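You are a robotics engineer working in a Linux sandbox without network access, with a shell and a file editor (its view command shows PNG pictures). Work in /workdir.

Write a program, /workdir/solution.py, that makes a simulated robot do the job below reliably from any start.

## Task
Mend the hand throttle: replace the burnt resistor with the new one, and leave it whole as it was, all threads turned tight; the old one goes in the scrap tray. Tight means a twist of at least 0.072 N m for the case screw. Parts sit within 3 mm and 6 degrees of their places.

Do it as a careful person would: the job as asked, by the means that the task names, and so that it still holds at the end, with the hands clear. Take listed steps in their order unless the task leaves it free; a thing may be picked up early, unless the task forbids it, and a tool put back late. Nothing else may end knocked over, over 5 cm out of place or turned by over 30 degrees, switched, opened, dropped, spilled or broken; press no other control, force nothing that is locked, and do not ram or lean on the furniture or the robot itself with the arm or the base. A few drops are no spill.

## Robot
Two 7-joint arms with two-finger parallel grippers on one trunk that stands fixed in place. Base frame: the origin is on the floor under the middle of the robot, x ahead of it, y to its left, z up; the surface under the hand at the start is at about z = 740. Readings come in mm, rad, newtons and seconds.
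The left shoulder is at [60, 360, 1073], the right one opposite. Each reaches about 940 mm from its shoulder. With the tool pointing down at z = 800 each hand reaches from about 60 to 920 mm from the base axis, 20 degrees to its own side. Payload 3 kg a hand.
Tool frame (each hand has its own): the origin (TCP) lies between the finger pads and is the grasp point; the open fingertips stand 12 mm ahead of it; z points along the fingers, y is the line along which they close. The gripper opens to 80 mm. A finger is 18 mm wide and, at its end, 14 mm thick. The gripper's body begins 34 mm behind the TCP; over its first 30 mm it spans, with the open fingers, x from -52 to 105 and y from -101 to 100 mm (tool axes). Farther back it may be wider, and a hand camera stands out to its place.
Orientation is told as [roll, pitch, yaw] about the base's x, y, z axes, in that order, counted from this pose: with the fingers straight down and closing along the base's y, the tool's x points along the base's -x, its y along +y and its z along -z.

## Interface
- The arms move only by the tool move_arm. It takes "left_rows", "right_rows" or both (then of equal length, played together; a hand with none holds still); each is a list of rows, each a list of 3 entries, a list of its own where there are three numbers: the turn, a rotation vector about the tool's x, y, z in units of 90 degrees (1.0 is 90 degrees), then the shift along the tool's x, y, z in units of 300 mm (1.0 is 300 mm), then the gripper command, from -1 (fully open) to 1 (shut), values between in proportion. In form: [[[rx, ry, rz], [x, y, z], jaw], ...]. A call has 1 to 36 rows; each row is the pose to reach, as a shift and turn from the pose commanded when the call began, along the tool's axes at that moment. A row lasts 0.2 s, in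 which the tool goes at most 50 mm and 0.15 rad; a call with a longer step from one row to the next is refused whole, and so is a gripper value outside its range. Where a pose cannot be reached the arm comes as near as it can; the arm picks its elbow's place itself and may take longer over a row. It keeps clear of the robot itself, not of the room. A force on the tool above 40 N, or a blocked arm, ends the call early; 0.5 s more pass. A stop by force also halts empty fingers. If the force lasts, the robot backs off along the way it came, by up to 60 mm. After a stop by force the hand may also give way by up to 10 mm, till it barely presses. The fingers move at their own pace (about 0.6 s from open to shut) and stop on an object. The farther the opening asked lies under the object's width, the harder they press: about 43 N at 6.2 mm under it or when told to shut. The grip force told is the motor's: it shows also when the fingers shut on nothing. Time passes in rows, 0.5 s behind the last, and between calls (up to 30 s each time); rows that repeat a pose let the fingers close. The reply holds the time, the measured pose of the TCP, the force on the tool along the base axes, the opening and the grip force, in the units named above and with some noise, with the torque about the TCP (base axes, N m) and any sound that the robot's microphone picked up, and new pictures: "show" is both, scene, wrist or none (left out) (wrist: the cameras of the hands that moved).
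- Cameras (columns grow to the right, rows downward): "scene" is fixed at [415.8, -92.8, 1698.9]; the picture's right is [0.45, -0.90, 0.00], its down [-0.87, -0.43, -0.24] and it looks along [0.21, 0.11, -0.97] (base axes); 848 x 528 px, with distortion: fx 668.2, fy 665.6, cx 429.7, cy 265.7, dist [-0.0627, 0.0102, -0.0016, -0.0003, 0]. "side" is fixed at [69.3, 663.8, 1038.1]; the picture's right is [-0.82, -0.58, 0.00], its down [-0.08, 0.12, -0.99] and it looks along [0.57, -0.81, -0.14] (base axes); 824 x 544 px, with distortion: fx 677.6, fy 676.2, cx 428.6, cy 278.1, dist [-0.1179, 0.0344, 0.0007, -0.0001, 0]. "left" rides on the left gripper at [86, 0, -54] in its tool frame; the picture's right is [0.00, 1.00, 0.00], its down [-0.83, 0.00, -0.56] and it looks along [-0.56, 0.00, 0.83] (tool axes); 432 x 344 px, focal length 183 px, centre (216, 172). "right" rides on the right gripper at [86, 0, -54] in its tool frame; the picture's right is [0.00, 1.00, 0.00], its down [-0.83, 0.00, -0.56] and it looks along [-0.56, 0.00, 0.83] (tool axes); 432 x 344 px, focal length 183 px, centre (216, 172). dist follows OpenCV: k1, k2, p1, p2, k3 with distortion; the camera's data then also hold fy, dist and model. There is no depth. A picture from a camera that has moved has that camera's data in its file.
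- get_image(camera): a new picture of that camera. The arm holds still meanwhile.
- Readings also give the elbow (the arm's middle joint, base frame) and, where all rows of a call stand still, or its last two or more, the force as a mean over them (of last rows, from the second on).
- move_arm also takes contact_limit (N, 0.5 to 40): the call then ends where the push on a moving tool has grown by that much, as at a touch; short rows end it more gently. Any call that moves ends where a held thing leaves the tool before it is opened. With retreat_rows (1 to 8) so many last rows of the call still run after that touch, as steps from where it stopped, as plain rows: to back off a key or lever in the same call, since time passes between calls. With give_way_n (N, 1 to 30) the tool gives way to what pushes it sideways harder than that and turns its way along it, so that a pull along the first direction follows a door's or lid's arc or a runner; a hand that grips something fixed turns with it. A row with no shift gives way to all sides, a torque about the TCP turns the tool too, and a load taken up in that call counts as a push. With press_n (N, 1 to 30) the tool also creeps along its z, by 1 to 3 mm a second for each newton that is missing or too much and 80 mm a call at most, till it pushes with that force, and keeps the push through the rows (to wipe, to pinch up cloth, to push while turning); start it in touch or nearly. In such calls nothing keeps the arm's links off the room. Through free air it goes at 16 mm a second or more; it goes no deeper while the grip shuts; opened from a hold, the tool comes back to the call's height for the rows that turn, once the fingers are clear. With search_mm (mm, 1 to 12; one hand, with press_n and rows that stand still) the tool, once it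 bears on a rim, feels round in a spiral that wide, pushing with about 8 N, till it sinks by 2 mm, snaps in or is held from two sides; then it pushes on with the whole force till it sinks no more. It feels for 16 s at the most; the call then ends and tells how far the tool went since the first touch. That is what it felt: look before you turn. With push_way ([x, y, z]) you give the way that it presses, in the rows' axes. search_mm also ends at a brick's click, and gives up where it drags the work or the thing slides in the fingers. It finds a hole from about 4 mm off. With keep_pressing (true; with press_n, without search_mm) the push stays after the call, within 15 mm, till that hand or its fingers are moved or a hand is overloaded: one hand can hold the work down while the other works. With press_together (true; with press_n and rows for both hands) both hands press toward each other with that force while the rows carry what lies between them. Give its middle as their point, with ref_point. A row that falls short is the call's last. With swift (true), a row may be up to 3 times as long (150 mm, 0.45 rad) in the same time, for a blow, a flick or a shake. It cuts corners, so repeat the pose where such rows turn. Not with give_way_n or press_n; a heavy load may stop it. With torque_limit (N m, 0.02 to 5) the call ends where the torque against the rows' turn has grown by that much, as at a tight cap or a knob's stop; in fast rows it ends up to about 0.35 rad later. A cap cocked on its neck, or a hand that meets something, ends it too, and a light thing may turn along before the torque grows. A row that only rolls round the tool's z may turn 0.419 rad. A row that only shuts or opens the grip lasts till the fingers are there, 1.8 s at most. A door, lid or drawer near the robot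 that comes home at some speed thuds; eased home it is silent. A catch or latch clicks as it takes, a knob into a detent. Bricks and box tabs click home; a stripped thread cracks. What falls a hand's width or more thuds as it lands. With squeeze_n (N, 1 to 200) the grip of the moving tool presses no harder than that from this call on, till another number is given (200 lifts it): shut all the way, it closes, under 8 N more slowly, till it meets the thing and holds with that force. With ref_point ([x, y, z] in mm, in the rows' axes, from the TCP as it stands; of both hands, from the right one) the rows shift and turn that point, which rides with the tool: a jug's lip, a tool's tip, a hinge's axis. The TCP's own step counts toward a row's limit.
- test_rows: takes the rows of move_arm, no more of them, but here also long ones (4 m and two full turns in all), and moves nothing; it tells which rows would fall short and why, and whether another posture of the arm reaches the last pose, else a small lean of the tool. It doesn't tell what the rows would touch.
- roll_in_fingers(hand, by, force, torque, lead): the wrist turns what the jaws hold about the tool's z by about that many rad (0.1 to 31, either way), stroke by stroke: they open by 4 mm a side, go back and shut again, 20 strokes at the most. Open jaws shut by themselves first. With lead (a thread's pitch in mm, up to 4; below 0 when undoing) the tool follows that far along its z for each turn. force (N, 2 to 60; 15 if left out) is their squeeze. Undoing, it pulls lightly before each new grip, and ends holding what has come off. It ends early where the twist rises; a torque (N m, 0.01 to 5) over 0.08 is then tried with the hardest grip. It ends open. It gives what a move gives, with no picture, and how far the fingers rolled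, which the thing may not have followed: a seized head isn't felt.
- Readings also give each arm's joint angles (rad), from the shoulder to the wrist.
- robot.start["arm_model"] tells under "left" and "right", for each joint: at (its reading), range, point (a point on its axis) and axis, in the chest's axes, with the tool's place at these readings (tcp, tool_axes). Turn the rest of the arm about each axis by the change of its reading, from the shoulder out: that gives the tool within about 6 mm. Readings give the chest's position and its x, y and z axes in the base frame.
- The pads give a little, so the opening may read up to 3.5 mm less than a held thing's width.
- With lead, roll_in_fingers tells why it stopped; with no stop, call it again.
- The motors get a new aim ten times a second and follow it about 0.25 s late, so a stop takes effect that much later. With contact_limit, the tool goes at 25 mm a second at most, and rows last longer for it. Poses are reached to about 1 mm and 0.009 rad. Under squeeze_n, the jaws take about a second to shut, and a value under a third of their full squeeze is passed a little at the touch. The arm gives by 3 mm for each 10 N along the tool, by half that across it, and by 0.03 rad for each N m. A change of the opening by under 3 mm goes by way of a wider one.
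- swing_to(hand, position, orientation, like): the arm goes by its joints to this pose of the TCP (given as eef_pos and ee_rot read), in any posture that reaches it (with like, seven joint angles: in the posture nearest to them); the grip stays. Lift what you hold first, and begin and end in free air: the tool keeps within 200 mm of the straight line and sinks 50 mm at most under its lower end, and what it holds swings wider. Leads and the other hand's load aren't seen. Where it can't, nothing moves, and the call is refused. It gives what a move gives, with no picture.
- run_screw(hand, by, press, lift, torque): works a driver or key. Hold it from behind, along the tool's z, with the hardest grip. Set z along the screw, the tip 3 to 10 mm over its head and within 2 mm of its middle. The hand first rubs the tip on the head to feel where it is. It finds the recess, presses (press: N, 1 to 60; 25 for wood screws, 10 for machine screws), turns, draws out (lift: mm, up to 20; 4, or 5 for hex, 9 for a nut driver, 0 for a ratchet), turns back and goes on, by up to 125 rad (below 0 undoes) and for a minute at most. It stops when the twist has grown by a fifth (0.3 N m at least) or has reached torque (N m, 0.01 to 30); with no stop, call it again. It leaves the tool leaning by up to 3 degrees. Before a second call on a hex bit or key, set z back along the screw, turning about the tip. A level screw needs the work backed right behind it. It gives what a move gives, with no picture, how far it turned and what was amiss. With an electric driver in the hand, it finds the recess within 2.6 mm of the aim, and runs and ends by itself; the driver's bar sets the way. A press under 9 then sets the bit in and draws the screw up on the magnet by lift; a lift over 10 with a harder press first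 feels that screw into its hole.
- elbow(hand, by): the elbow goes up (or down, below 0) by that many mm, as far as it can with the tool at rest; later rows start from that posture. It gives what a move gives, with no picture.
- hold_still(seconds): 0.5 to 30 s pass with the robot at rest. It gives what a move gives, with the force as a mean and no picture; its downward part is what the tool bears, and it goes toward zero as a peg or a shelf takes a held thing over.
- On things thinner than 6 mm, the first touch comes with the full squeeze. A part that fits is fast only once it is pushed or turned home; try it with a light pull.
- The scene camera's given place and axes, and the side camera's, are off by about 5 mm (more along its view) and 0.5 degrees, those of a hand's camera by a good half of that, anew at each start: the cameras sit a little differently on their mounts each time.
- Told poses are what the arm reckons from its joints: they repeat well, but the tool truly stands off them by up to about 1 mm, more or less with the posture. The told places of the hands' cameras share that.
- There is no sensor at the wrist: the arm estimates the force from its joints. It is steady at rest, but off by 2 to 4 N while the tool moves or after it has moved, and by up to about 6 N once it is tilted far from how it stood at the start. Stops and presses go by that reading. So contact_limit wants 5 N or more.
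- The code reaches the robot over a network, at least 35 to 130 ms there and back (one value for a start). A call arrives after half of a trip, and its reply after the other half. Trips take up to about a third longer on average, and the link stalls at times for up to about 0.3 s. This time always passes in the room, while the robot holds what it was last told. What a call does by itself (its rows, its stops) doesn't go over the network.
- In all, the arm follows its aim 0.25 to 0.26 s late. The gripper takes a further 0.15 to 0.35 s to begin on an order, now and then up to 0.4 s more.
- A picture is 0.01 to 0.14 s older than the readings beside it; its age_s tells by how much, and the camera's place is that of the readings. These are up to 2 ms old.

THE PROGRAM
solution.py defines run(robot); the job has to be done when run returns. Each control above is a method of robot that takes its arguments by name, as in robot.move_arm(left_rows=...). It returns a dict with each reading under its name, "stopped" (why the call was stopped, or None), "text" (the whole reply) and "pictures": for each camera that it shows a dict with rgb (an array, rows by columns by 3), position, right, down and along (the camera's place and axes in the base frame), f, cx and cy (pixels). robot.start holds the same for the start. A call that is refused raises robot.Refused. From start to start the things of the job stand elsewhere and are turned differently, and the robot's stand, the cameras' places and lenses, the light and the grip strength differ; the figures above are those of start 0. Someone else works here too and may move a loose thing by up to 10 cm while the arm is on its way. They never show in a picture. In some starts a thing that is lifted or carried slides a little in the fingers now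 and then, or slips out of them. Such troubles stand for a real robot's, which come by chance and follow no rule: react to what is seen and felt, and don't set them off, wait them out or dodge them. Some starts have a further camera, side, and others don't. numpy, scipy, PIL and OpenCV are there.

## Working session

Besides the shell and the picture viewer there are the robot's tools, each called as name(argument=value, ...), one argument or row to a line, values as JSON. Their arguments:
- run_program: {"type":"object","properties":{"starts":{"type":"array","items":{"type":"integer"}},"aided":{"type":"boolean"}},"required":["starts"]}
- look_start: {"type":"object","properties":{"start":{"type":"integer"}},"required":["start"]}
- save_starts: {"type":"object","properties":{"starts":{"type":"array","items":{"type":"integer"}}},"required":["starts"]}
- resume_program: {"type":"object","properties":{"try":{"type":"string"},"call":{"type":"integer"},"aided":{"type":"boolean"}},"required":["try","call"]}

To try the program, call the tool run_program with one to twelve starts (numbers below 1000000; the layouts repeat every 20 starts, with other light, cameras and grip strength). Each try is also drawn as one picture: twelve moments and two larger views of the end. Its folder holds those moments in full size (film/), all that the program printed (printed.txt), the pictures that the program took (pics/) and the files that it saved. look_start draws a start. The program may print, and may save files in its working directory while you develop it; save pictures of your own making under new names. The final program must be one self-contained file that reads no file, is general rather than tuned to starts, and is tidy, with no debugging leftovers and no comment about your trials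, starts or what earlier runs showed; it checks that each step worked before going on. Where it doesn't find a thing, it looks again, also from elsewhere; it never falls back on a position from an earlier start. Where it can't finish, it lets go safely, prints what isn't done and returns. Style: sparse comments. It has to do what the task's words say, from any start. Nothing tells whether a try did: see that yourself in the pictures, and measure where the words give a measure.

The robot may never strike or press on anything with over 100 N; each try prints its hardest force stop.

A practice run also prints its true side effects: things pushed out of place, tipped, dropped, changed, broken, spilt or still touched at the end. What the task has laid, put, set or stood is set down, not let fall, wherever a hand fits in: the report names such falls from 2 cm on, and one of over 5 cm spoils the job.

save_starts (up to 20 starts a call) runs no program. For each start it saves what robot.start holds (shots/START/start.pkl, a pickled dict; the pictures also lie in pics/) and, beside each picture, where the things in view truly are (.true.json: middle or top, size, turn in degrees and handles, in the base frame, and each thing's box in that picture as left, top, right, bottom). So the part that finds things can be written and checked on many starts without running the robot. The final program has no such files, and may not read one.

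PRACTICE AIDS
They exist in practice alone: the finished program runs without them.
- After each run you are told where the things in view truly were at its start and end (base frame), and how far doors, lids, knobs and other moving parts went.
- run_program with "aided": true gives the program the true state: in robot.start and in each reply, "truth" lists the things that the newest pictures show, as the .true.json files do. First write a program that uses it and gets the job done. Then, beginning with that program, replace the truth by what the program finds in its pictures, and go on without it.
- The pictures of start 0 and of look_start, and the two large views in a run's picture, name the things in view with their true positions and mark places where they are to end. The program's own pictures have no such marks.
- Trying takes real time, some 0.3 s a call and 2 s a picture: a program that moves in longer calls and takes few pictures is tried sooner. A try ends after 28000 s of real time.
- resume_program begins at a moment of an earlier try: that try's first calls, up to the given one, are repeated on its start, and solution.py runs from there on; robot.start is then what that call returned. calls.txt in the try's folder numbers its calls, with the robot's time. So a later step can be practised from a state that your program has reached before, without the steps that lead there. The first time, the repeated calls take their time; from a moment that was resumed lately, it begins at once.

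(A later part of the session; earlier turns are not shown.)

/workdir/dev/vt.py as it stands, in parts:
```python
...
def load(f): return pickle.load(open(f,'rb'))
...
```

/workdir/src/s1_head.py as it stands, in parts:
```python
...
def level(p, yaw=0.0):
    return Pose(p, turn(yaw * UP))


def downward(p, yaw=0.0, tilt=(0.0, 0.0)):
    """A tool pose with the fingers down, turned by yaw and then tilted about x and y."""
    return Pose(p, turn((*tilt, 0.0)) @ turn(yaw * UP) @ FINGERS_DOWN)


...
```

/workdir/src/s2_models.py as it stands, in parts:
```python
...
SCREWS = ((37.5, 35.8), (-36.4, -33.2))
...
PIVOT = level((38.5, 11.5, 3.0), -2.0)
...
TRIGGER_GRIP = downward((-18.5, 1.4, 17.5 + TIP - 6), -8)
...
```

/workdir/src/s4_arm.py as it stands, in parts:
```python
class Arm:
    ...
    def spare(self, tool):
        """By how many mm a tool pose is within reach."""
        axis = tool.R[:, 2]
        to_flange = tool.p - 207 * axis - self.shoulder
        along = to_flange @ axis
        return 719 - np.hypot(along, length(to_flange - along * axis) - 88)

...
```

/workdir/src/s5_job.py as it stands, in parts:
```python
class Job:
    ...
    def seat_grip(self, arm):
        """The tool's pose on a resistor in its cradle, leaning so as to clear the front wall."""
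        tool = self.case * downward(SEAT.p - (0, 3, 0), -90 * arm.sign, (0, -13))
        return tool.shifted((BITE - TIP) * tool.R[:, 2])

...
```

```bash
cd /workdir/dev; cat > t7.py <<'E'
from vt import *
import json
class R: pass
for s in range(20):
    st=load(f'/workdir/shots/{s}/start.pkl'); T={}
    for f in glob.glob(f'/workdir/shots/{s}/pics/*.true.json'):
        for t in json.load(open(f))['things']: T[t['name']]=t
    r=R(); r.start=st; J=Job(r)
    b=np.array(T['throttle work board']['centre'][:2]); J.case=level((*b,0))
    sp=lambda tool:[int(a.spare(tool)) for a in (J.left,J.right)]
    n=T.get('new resistor'); t=T.get('scrap tray'); l=T.get('throttle leaflet')
    print(s,b,'A',sp(downward(J.case((*SCREWS[0],41)))),'trig',sp(J.case*PIVOT*TRIGGER_GRIP),'seat',[int(a.spare(J.seat_grip(a))) for a in (J.left,J.right)],'drv',sp(downward(J.case((19,296,74)))),
      '| new',n and (np.array(n['centre'][:2])-b,n['yaw'],sp(downward((*n['centre'][:2],15)))),'| tray',t and (np.array(t['centre'][:2])-b,t['yaw'],sp(downward((*t['centre'][:2],20)))), '| leaf', l and (np.array(l['centre'][:2])-b,l['yaw']))
print(J.left.shoulder)
E
python3 t7.py | sed 's/array//g; s/\. / /g; s/\.\]/]/g; s/  */ /g; s/\.0//g'
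```

```text
0 [540 75] A [226, 102] trig [229, 127] seat [211, 130] drv [305, -79] | new (([112., -96]), -127, [94, 115]) | tray (([ 56., -242]), -37, [47, 227]) | leaf None
1 [590 25] A [159, 95] trig [161, 120] seat [144, 121] drv [254, -68] | new (([ -44., -102]), -39, [143, 233]) | tray (([ 18., -238]), -20, [6, 229]) | leaf (([316., 14]), -78)
2 [540 75] A [226, 102] trig [228, 127] seat [211, 131] drv [305, -79] | new (([ 37., -131]), -80, [133, 196]) | tray (([ -10., -285]), -90, [60, 301]) | leaf (([304., -64]), -85)
3 [690 25] A [70, 13] trig [74, 38] seat [58, 38] drv [154, -134] | new (([ -74., -128]), -60, [74, 184]) | tray (([ 64., -236]), 166, [-97, 89]) | leaf None
4 [640 75] A [135, 26] trig [140, 51] seat [124, 53] drv [205, -139] | new (([-23., 116]), -88, [213, 15]) | tray (([ -10., -285]), -90, [-6, 207]) | leaf None
5 [640 25] A [115, 55] trig [118, 79] seat [102, 80] drv [204, -101] | new (([ -28., -186]), 33, [39, 209]) | tray (([ -10., -285]), -90, [-42, 218]) | leaf None
6 [740 -25] A [4, -4] trig [8, 18] seat [-7, 17] drv [100, -135] | new (([ 111., -179]), -21, [-170, -6]) | tray (([ -10., -285]), -90, [-146, 126]) | leaf None
7 [640 75] A [135, 25] trig [140, 51] seat [124, 53] drv [205, -139] | new (([ -71., -125]), -99, [143, 200]) | tray (([ -10., -285]), -90, [-6, 207]) | leaf None
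8 [690 75] A [89, -14] trig [95, 11] seat [79, 12] drv [156, -171] | new (([ 104., -226]), 173, [-94, 35]) | tray (([ -10., -285]), -90, [-41, 160]) | leaf None
9 [640 25] A [115, 55] trig [118, 79] seat [102, 80] drv [204, -101] | new (([ 54., -211]), 93, [-37, 140]) | tray (([ -10., -285]), -90, [-41, 218]) | leaf (([318., -23]), -94)
10 [440 75] A [312, 171] trig [312, 197] seat [293, 202] drv [404, -27] | new (([-38., 91]), 73, [396, 169]) | tray (([ -13., -193]), 179, [194, 353]) | leaf (([ 354., -101]), -103)
11 [640 75] A [135, 26] trig [140, 51] seat [124, 53] drv [205, -139] | new (([-51., 85]), -109, [229, 57]) | tray (([ 3., -162]), -82, [64, 154]) | leaf (([311., -85]), -80)
12 [590 75] A [181, 64] trig [185, 90] seat [168, 92] drv [255, -108] | new (([ 38., 123]), 151, [205, 2]) | tray (([ -10., -285]), -90, [28, 254]) | leaf (([285., 54]), -90)
13 [590 25] A [159, 95] trig [161, 120] seat [144, 121] drv [254, -68] | new (([ 116., -132]), 137, [1, 104]) | tray (([ 79., -245]), -86, [-40, 173]) | leaf None
14 [690 25] A [70, 13] trig [74, 38] seat [58, 38] drv [154, -134] | new (([ -63., -159]), -18, [46, 186]) | tray (([ -10., -285]), -90, [-76, 170]) | leaf None
15 [640 75] A [135, 26] trig [140, 51] seat [124, 53] drv [205, -139] | new (([139., 27]), 34, [34, -54]) | tray (([ -10., -285]), -90, [-6, 207]) | leaf (([ 333., -122]), -77)
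16 [690 75] A [89, -13] trig [95, 11] seat [79, 12] drv [155, -171] | new (([ -37., -108]), -162, [86, 120]) | tray (([ -10., -285]), -90, [-41, 160]) | leaf None
17 [740 75] A [42, -55] trig [49, -30] seat [34, -29] drv [106, -205] | new (([-87., -89]), -163, [97, 111]) | tray (([ -10., -285]), -90, [-78, 112]) | leaf None
18 [740 25] A [25, -28] trig [30, -4] seat [14, -4] drv [105, -170] | new (([-126., -62]), -14, [116, 155]) | tray (([ -10., -285]), -90, [-111, 121]) | leaf None
19 [690 -25] A [48, 38] trig [51, 62] seat [34, 61] drv [149, -99] | new (([-26., -98]), 102, [25, 148]) | tray (([ 18., -223]), 54, [-88, 140]) | leaf None
[ 59.66 359.92 327.1 ]
```

```bash
cd /workdir; cat dev/mo.py | head -20; python3 dev/mo.py m0.png 1.5 3 runs/017_start1/v111.png runs/017_start3/v107.png runs/017_start8/v107.png runs/017_start1/v109.png runs/017_start5/v109.png runs/017_start7/v099.png
```

```text
import sys, cv2, numpy as np
# usage: mo.py out scale cols files...
out, sc, cols = sys.argv[1], float(sys.argv[2]), int(sys.argv[3])
ims=[]
for f in sys.argv[4:]:
    crop=None
    if ':' in f:
        f,c=f.split(':'); crop=[int(v) for v in c.split(',')]
    im=cv2.imread(f)
    if crop: im=im[crop[1]:crop[3],crop[0]:crop[2]]
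    im=cv2.resize(im,None,fx=sc,fy=sc,interpolation=cv2.INTER_CUBIC if sc>1 else cv2.INTER_AREA)
    cv2.putText(im,f.split('/')[-1][:-4],(5,18),0,0.6,(0,0,255),2); ims.append(im)
h=max(i.shape[0] for i in ims); w=max(i.shape[1] for i in ims)
ims=[cv2.copyMakeBorder(i,0,h-i.shape[0],0,w-i.shape[1],0) for i in ims]
while len(ims)%cols: ims.append(np.zeros_like(ims[0]))
cv2.imwrite(out,np.vstack([np.hstack(ims[i:i+cols]) for i in range(0,len(ims),cols)]))
```

View /workdir/m0.png

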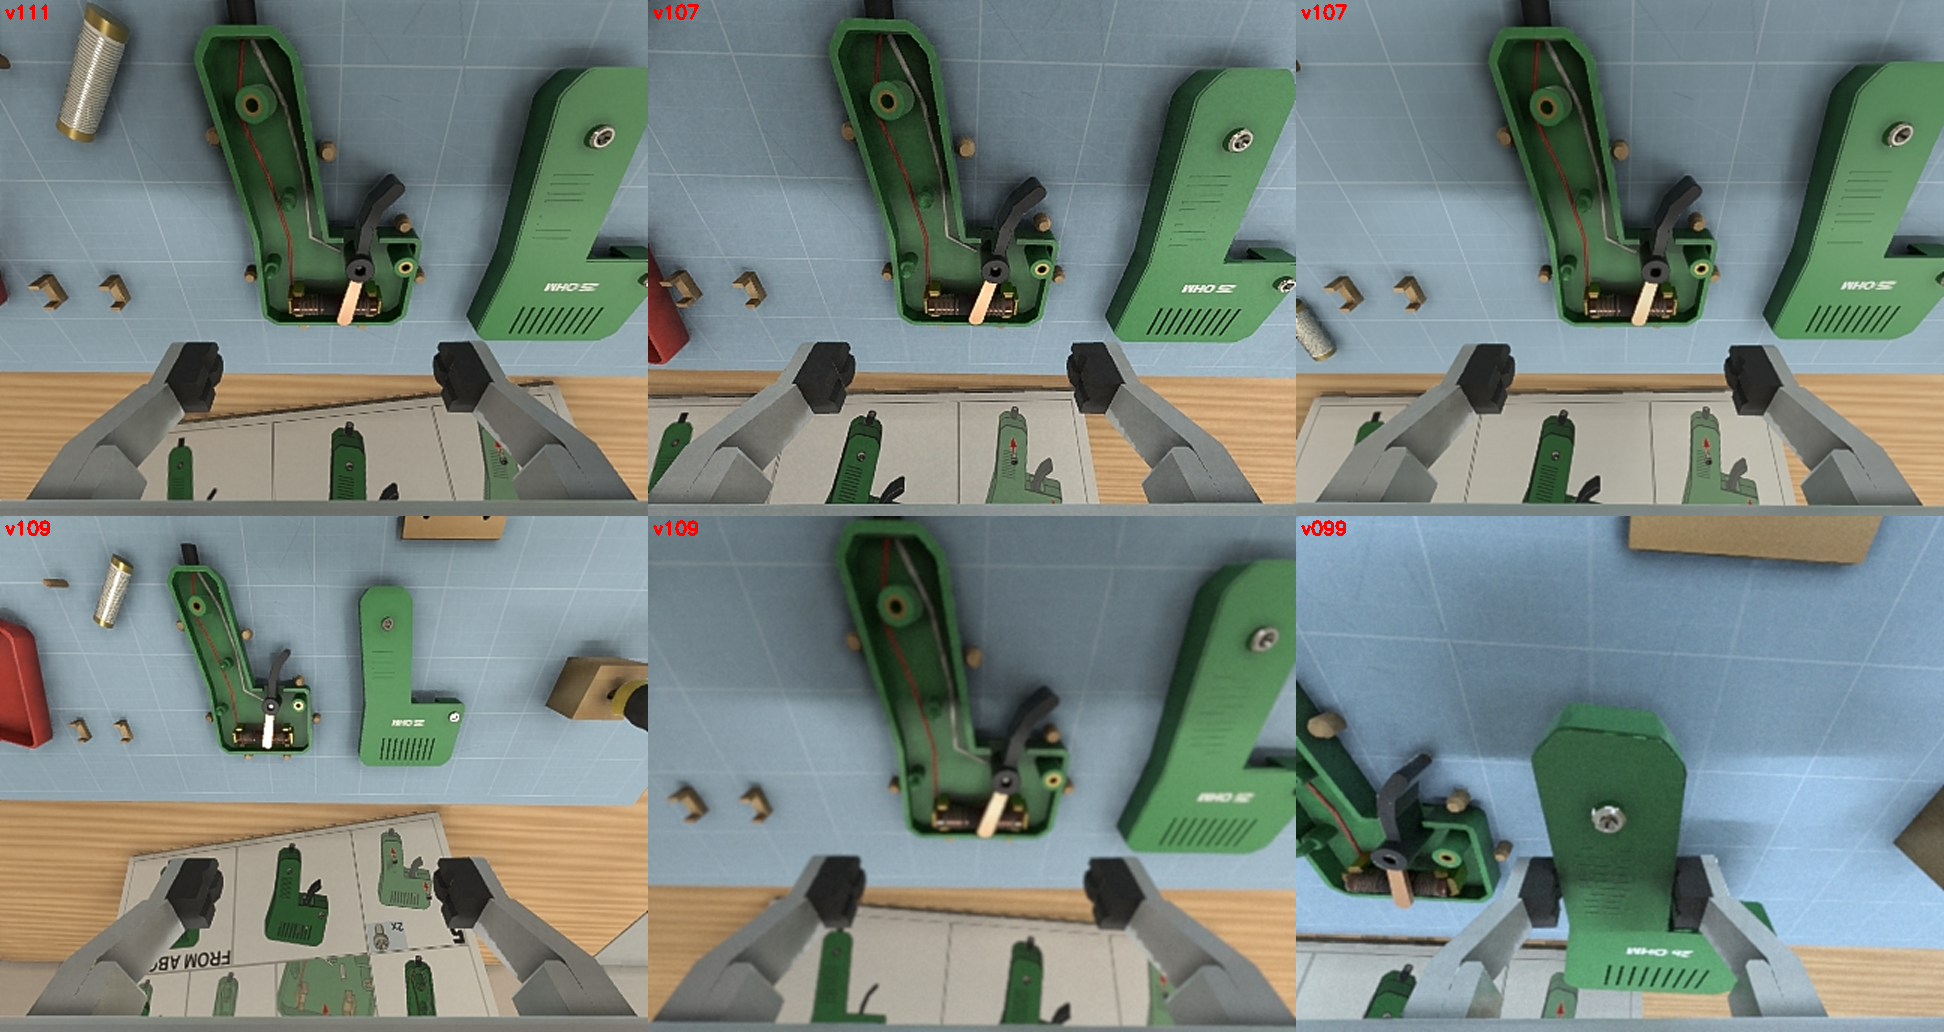

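```bash
cd /workdir; ls runs/003_start0/*.p* runs/002_start0/*.p* runs/004_start0/*.p* runs/005_start0/*.p* | tr '\n' ' '; cat dev/e2.py dev/e3.py dev/e4.py; grep -l run_screw dev/*.py
```

```text
runs/002_start0/a0.pkl runs/002_start0/a0.png runs/002_start0/a1.pkl runs/002_start0/a1.png runs/002_start0/a10.pkl runs/002_start0/a10.png runs/002_start0/a11.pkl runs/002_start0/a11.png runs/002_start0/a12.pkl runs/002_start0/a12.png runs/002_start0/a2.pkl runs/002_start0/a2.png runs/002_start0/a3.pkl runs/002_start0/a3.png runs/002_start0/a4.pkl runs/002_start0/a4.png runs/002_start0/a5.pkl runs/002_start0/a5.png runs/002_start0/a6.pkl runs/002_start0/a6.png runs/002_start0/a7.pkl runs/002_start0/a7.png runs/002_start0/a8.pkl runs/002_start0/a8.png runs/002_start0/a9.pkl runs/002_start0/a9.png runs/002_start0/film.png runs/002_start0/solution.py runs/003_start0/b0.pkl runs/003_start0/b0.png runs/003_start0/b1.pkl runs/003_start0/b1.png runs/003_start0/b2.pkl runs/003_start0/b2.png runs/003_start0/b3.pkl runs/003_start0/b3.png runs/003_start0/b4.pkl runs/003_start0/b4.png runs/003_start0/b5.pkl runs/003_start0/b5.png runs/003_start0/b6.pkl runs/003_start0/b6.png runs/003_start0/b7.pkl runs/003_start0/b7.png runs/003_start0/film.png runs/003_start0/solution.py runs/004_start0/c0.pkl runs/004_start0/c0.png runs/004_start0/c00.pkl runs/004_start0/c00.png runs/004_start0/c1.pkl runs/004_start0/c1.png runs/004_start0/c2.pkl runs/004_start0/c2.png runs/004_start0/c3.pkl runs/004_start0/c3.png runs/004_start0/c4.pkl runs/004_start0/c4.png runs/004_start0/film.png runs/004_start0/solution.py runs/005_start0/d0.pkl runs/005_start0/d0.png runs/005_start0/d1.pkl runs/005_start0/d1.png runs/005_start0/d2.pkl runs/005_start0/d2.png runs/005_start0/d3.pkl runs/005_start0/d3.png runs/005_start0/d4.pkl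 runs/005_start0/d4.png runs/005_start0/d5.pkl runs/005_start0/d5.png runs/005_start0/film.png runs/005_start0/solution.py def run(robot):
    L, R, W = setup(robot)
    R.go([503,-200,900], ori(90,-35), hold=1)
    L.go([558,369,880], ori(0), jaw=-0.4, hold=1); L.rep()
    L.go([558,369,820], ori(0), hold=1); L.go([558,369,820], ori(0), hold=1); L.rep(); L.snap('b0')
    L.grip(0, squeeze_n=200); L.rep(); tr(L.snap('b1'),'driver')
    L.rel([0,0,60], step=10, hold=1); L.rep(); tr(L.snap('b2'),'driver')
    L.go([503,42,880], ori(0), hold=1); L.rep(); tr(L.snap('b3'),'driver')
    R.go([503,-60,790], ori(90,-35,0), hold=1); R.rep(); R.snap('b4')
    L.go([503,42,860], ori(0), hold=1); L.go([503,42,860], ori(0), hold=1);L.rep(); tr(L.snap('b5'),'driver'); R.snap('b6'); L.snap('b7','side')
def run(robot):
    L, R, W = setup(robot)
    L.snap('c00')
    L.go([501.8,46.8,860], ori(0), hold=1); L.go([501.8,46.8,860], ori(0), hold=1); L.rep(); L.snap('c0'); R.snap('c1')
    R.go([503,-170,850], ori(90,-35,0), hold=1);
    for i in range(3):
        L.do('run_screw', by=-20, press=10, lift=4); L.rep(); print(W['last'].keys()); tr(L.snap(f'c{2+i}'),'driver','screw')
def roll(A, ang, dz=0, hold=0, **kw):
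    n = int(np.ceil(abs(ang)/0.41))
    rows = [[[0,0,ang*min(i,n)/n/(np.pi/2)], [0,0,dz*min(i,n)/n/300], A.jaw] for i in range(1, n+1+hold)]
    return A.rows(rows, **kw)
def run(robot):
    L, R, W = setup(robot)
    R.go([480,-250,985], ori(0), hold=1)
    L.go([577,111,830], ori(-90), jaw=0.5, hold=1); L.rep()
    L.go([577,111,795], ori(-90), hold=1); L.rep()
    L.go([577,111,780], ori(-90), step=2, contact_limit=6); L.rep(); L.snap('d0')
    z=L.p[2]
    L.go([577,111,z+1], ori(-90), hold=2); L.rep();  L.go([577,111,z+1], ori(-90), hold=2); L.rep(); tr(L.snap('d1'),'screw')
    L.grip(0, squeeze_n=200); L.rep(); tr(L.snap('d2'),'screw')
    for i in range(3):
        roll(L,-0.1, hold=2); L.rep()
    tr(L.snap('d3'),'screw','case')
    roll(L,-2.5, dz=-0.28, hold=1); L.rep(); tr(L.snap('d4'),'screw','case')
    L.grip(18); L.rep()
    roll(L,2.8); L.rep()
    L.do('roll_in_fingers', by=-12, force=20, lead=-0.7); L.rep(); tr(L.snap('d5'),'screw','case')
dev/e3.py
```

```bash
cd /workdir; python3 dev/mo.py m0.png 1.3 3 runs/003_start0/b0.png runs/003_start0/b2.png runs/003_start0/b3.png runs/003_start0/b4.png runs/004_start0/c0.png runs/004_start0/c1.png; python3 dev/mo.py m1.png 1.0 4 runs/002_start0/a{0,1,2,3,4,5,6,7,8,9,10,11}.png; cut -c1-250 runs/004_start0/printed.txt
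```

```text
 left t 21.3 p [502.2  46.7 859.7] rot [0. 0. 0.] F [ 0.6  0.9 -1.1] T [-100.   30.  100.] op 30.9 gf 42.8 stop None
 left t 85.8 p [503.1  43.3 856. ] rot [ 3.61  1.43 84.51] F [ 1.   1.6 -0.9] T [-220.   40.   10.] op 30.9 gf 42.3 stop None
    >> ['turned: -2.985']
dict_keys(['stopped', 'text', 'clock', 'left_eef_pos', 'left_ee_rot', 'left_force', 'left_ft_torque', 'left_opening', 'left_grip_force', 'left_joint angles', 'left_elbow', 'right_eef_pos', 'right_ee_rot', 'right_force', 'right_ft_torque', 'right_open
   T case screw [576.0, 112.0, 771.0] yaw -90.0 tilt 0 [763.0, 779.0] 
   T case screw [502.0, 43.0, 772.0] yaw 3.0 tilt 0 [764.0, 780.0] 
   T stubby screwdriver [499.0, 44.0, 830.0] yaw -179.0 tilt 82 [780.0, 879.0] [[503.0, 44.0, 856.0]]
 left t 134.7 p [498.4  42.5 860.3] rot [ 2.41  1.49 85.83] F [ 2.3 -1.  -0.2] T [-20. 290. -10.] op 30.9 gf 42.1 stop None
    >> ['turned: -13.177']
dict_keys(['stopped', 'text', 'clock', 'left_eef_pos', 'left_ee_rot', 'left_force', 'left_ft_torque', 'left_opening', 'left_grip_force', 'left_joint angles', 'left_elbow', 'right_eef_pos', 'right_ee_rot', 'right_force', 'right_ft_torque', 'right_open
   T case screw [577.0, 111.0, 771.0] yaw -90.0 tilt 0 [763.0, 779.0] 
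   T case screw [502.0, 43.0, 773.0] yaw -84.0 tilt 0 [765.0, 781.0] 
   T stubby screwdriver [495.0, 42.0, 834.0] yaw -177.0 tilt 83 [785.0, 884.0] [[498.0, 43.0, 860.0]]
 left t 188.2 p [501.7  43.  855.5] rot [2.41 2.29 4.53] F [0.2 0.3 0.5] T [-60.  40.  20.] op 30.9 gf 42.1 stop None
    >> ['turned: -19.967']
dict_keys(['stopped', 'text', 'clock', 'left_eef_pos', 'left_ee_rot', 'left_force', 'left_ft_torque', 'left_opening', 'left_grip_force', 'left_joint angles', 'left_elbow', 'right_eef_pos', 'right_ee_rot', 'right_force', 'right_ft_torque', 'right_open
   T case screw [578.0, 110.0, 771.0] yaw -92.0 tilt 0 [763.0, 779.0] 
   T case screw [501.0, 43.0, 775.0] yaw -163.0 tilt 0 [767.0, 783.0] 
   T stubby screwdriver [501.0, 47.0, 830.0] yaw 102.0 tilt 83 [780.0, 879.0] [[502.0, 43.0, 855.0]]
```

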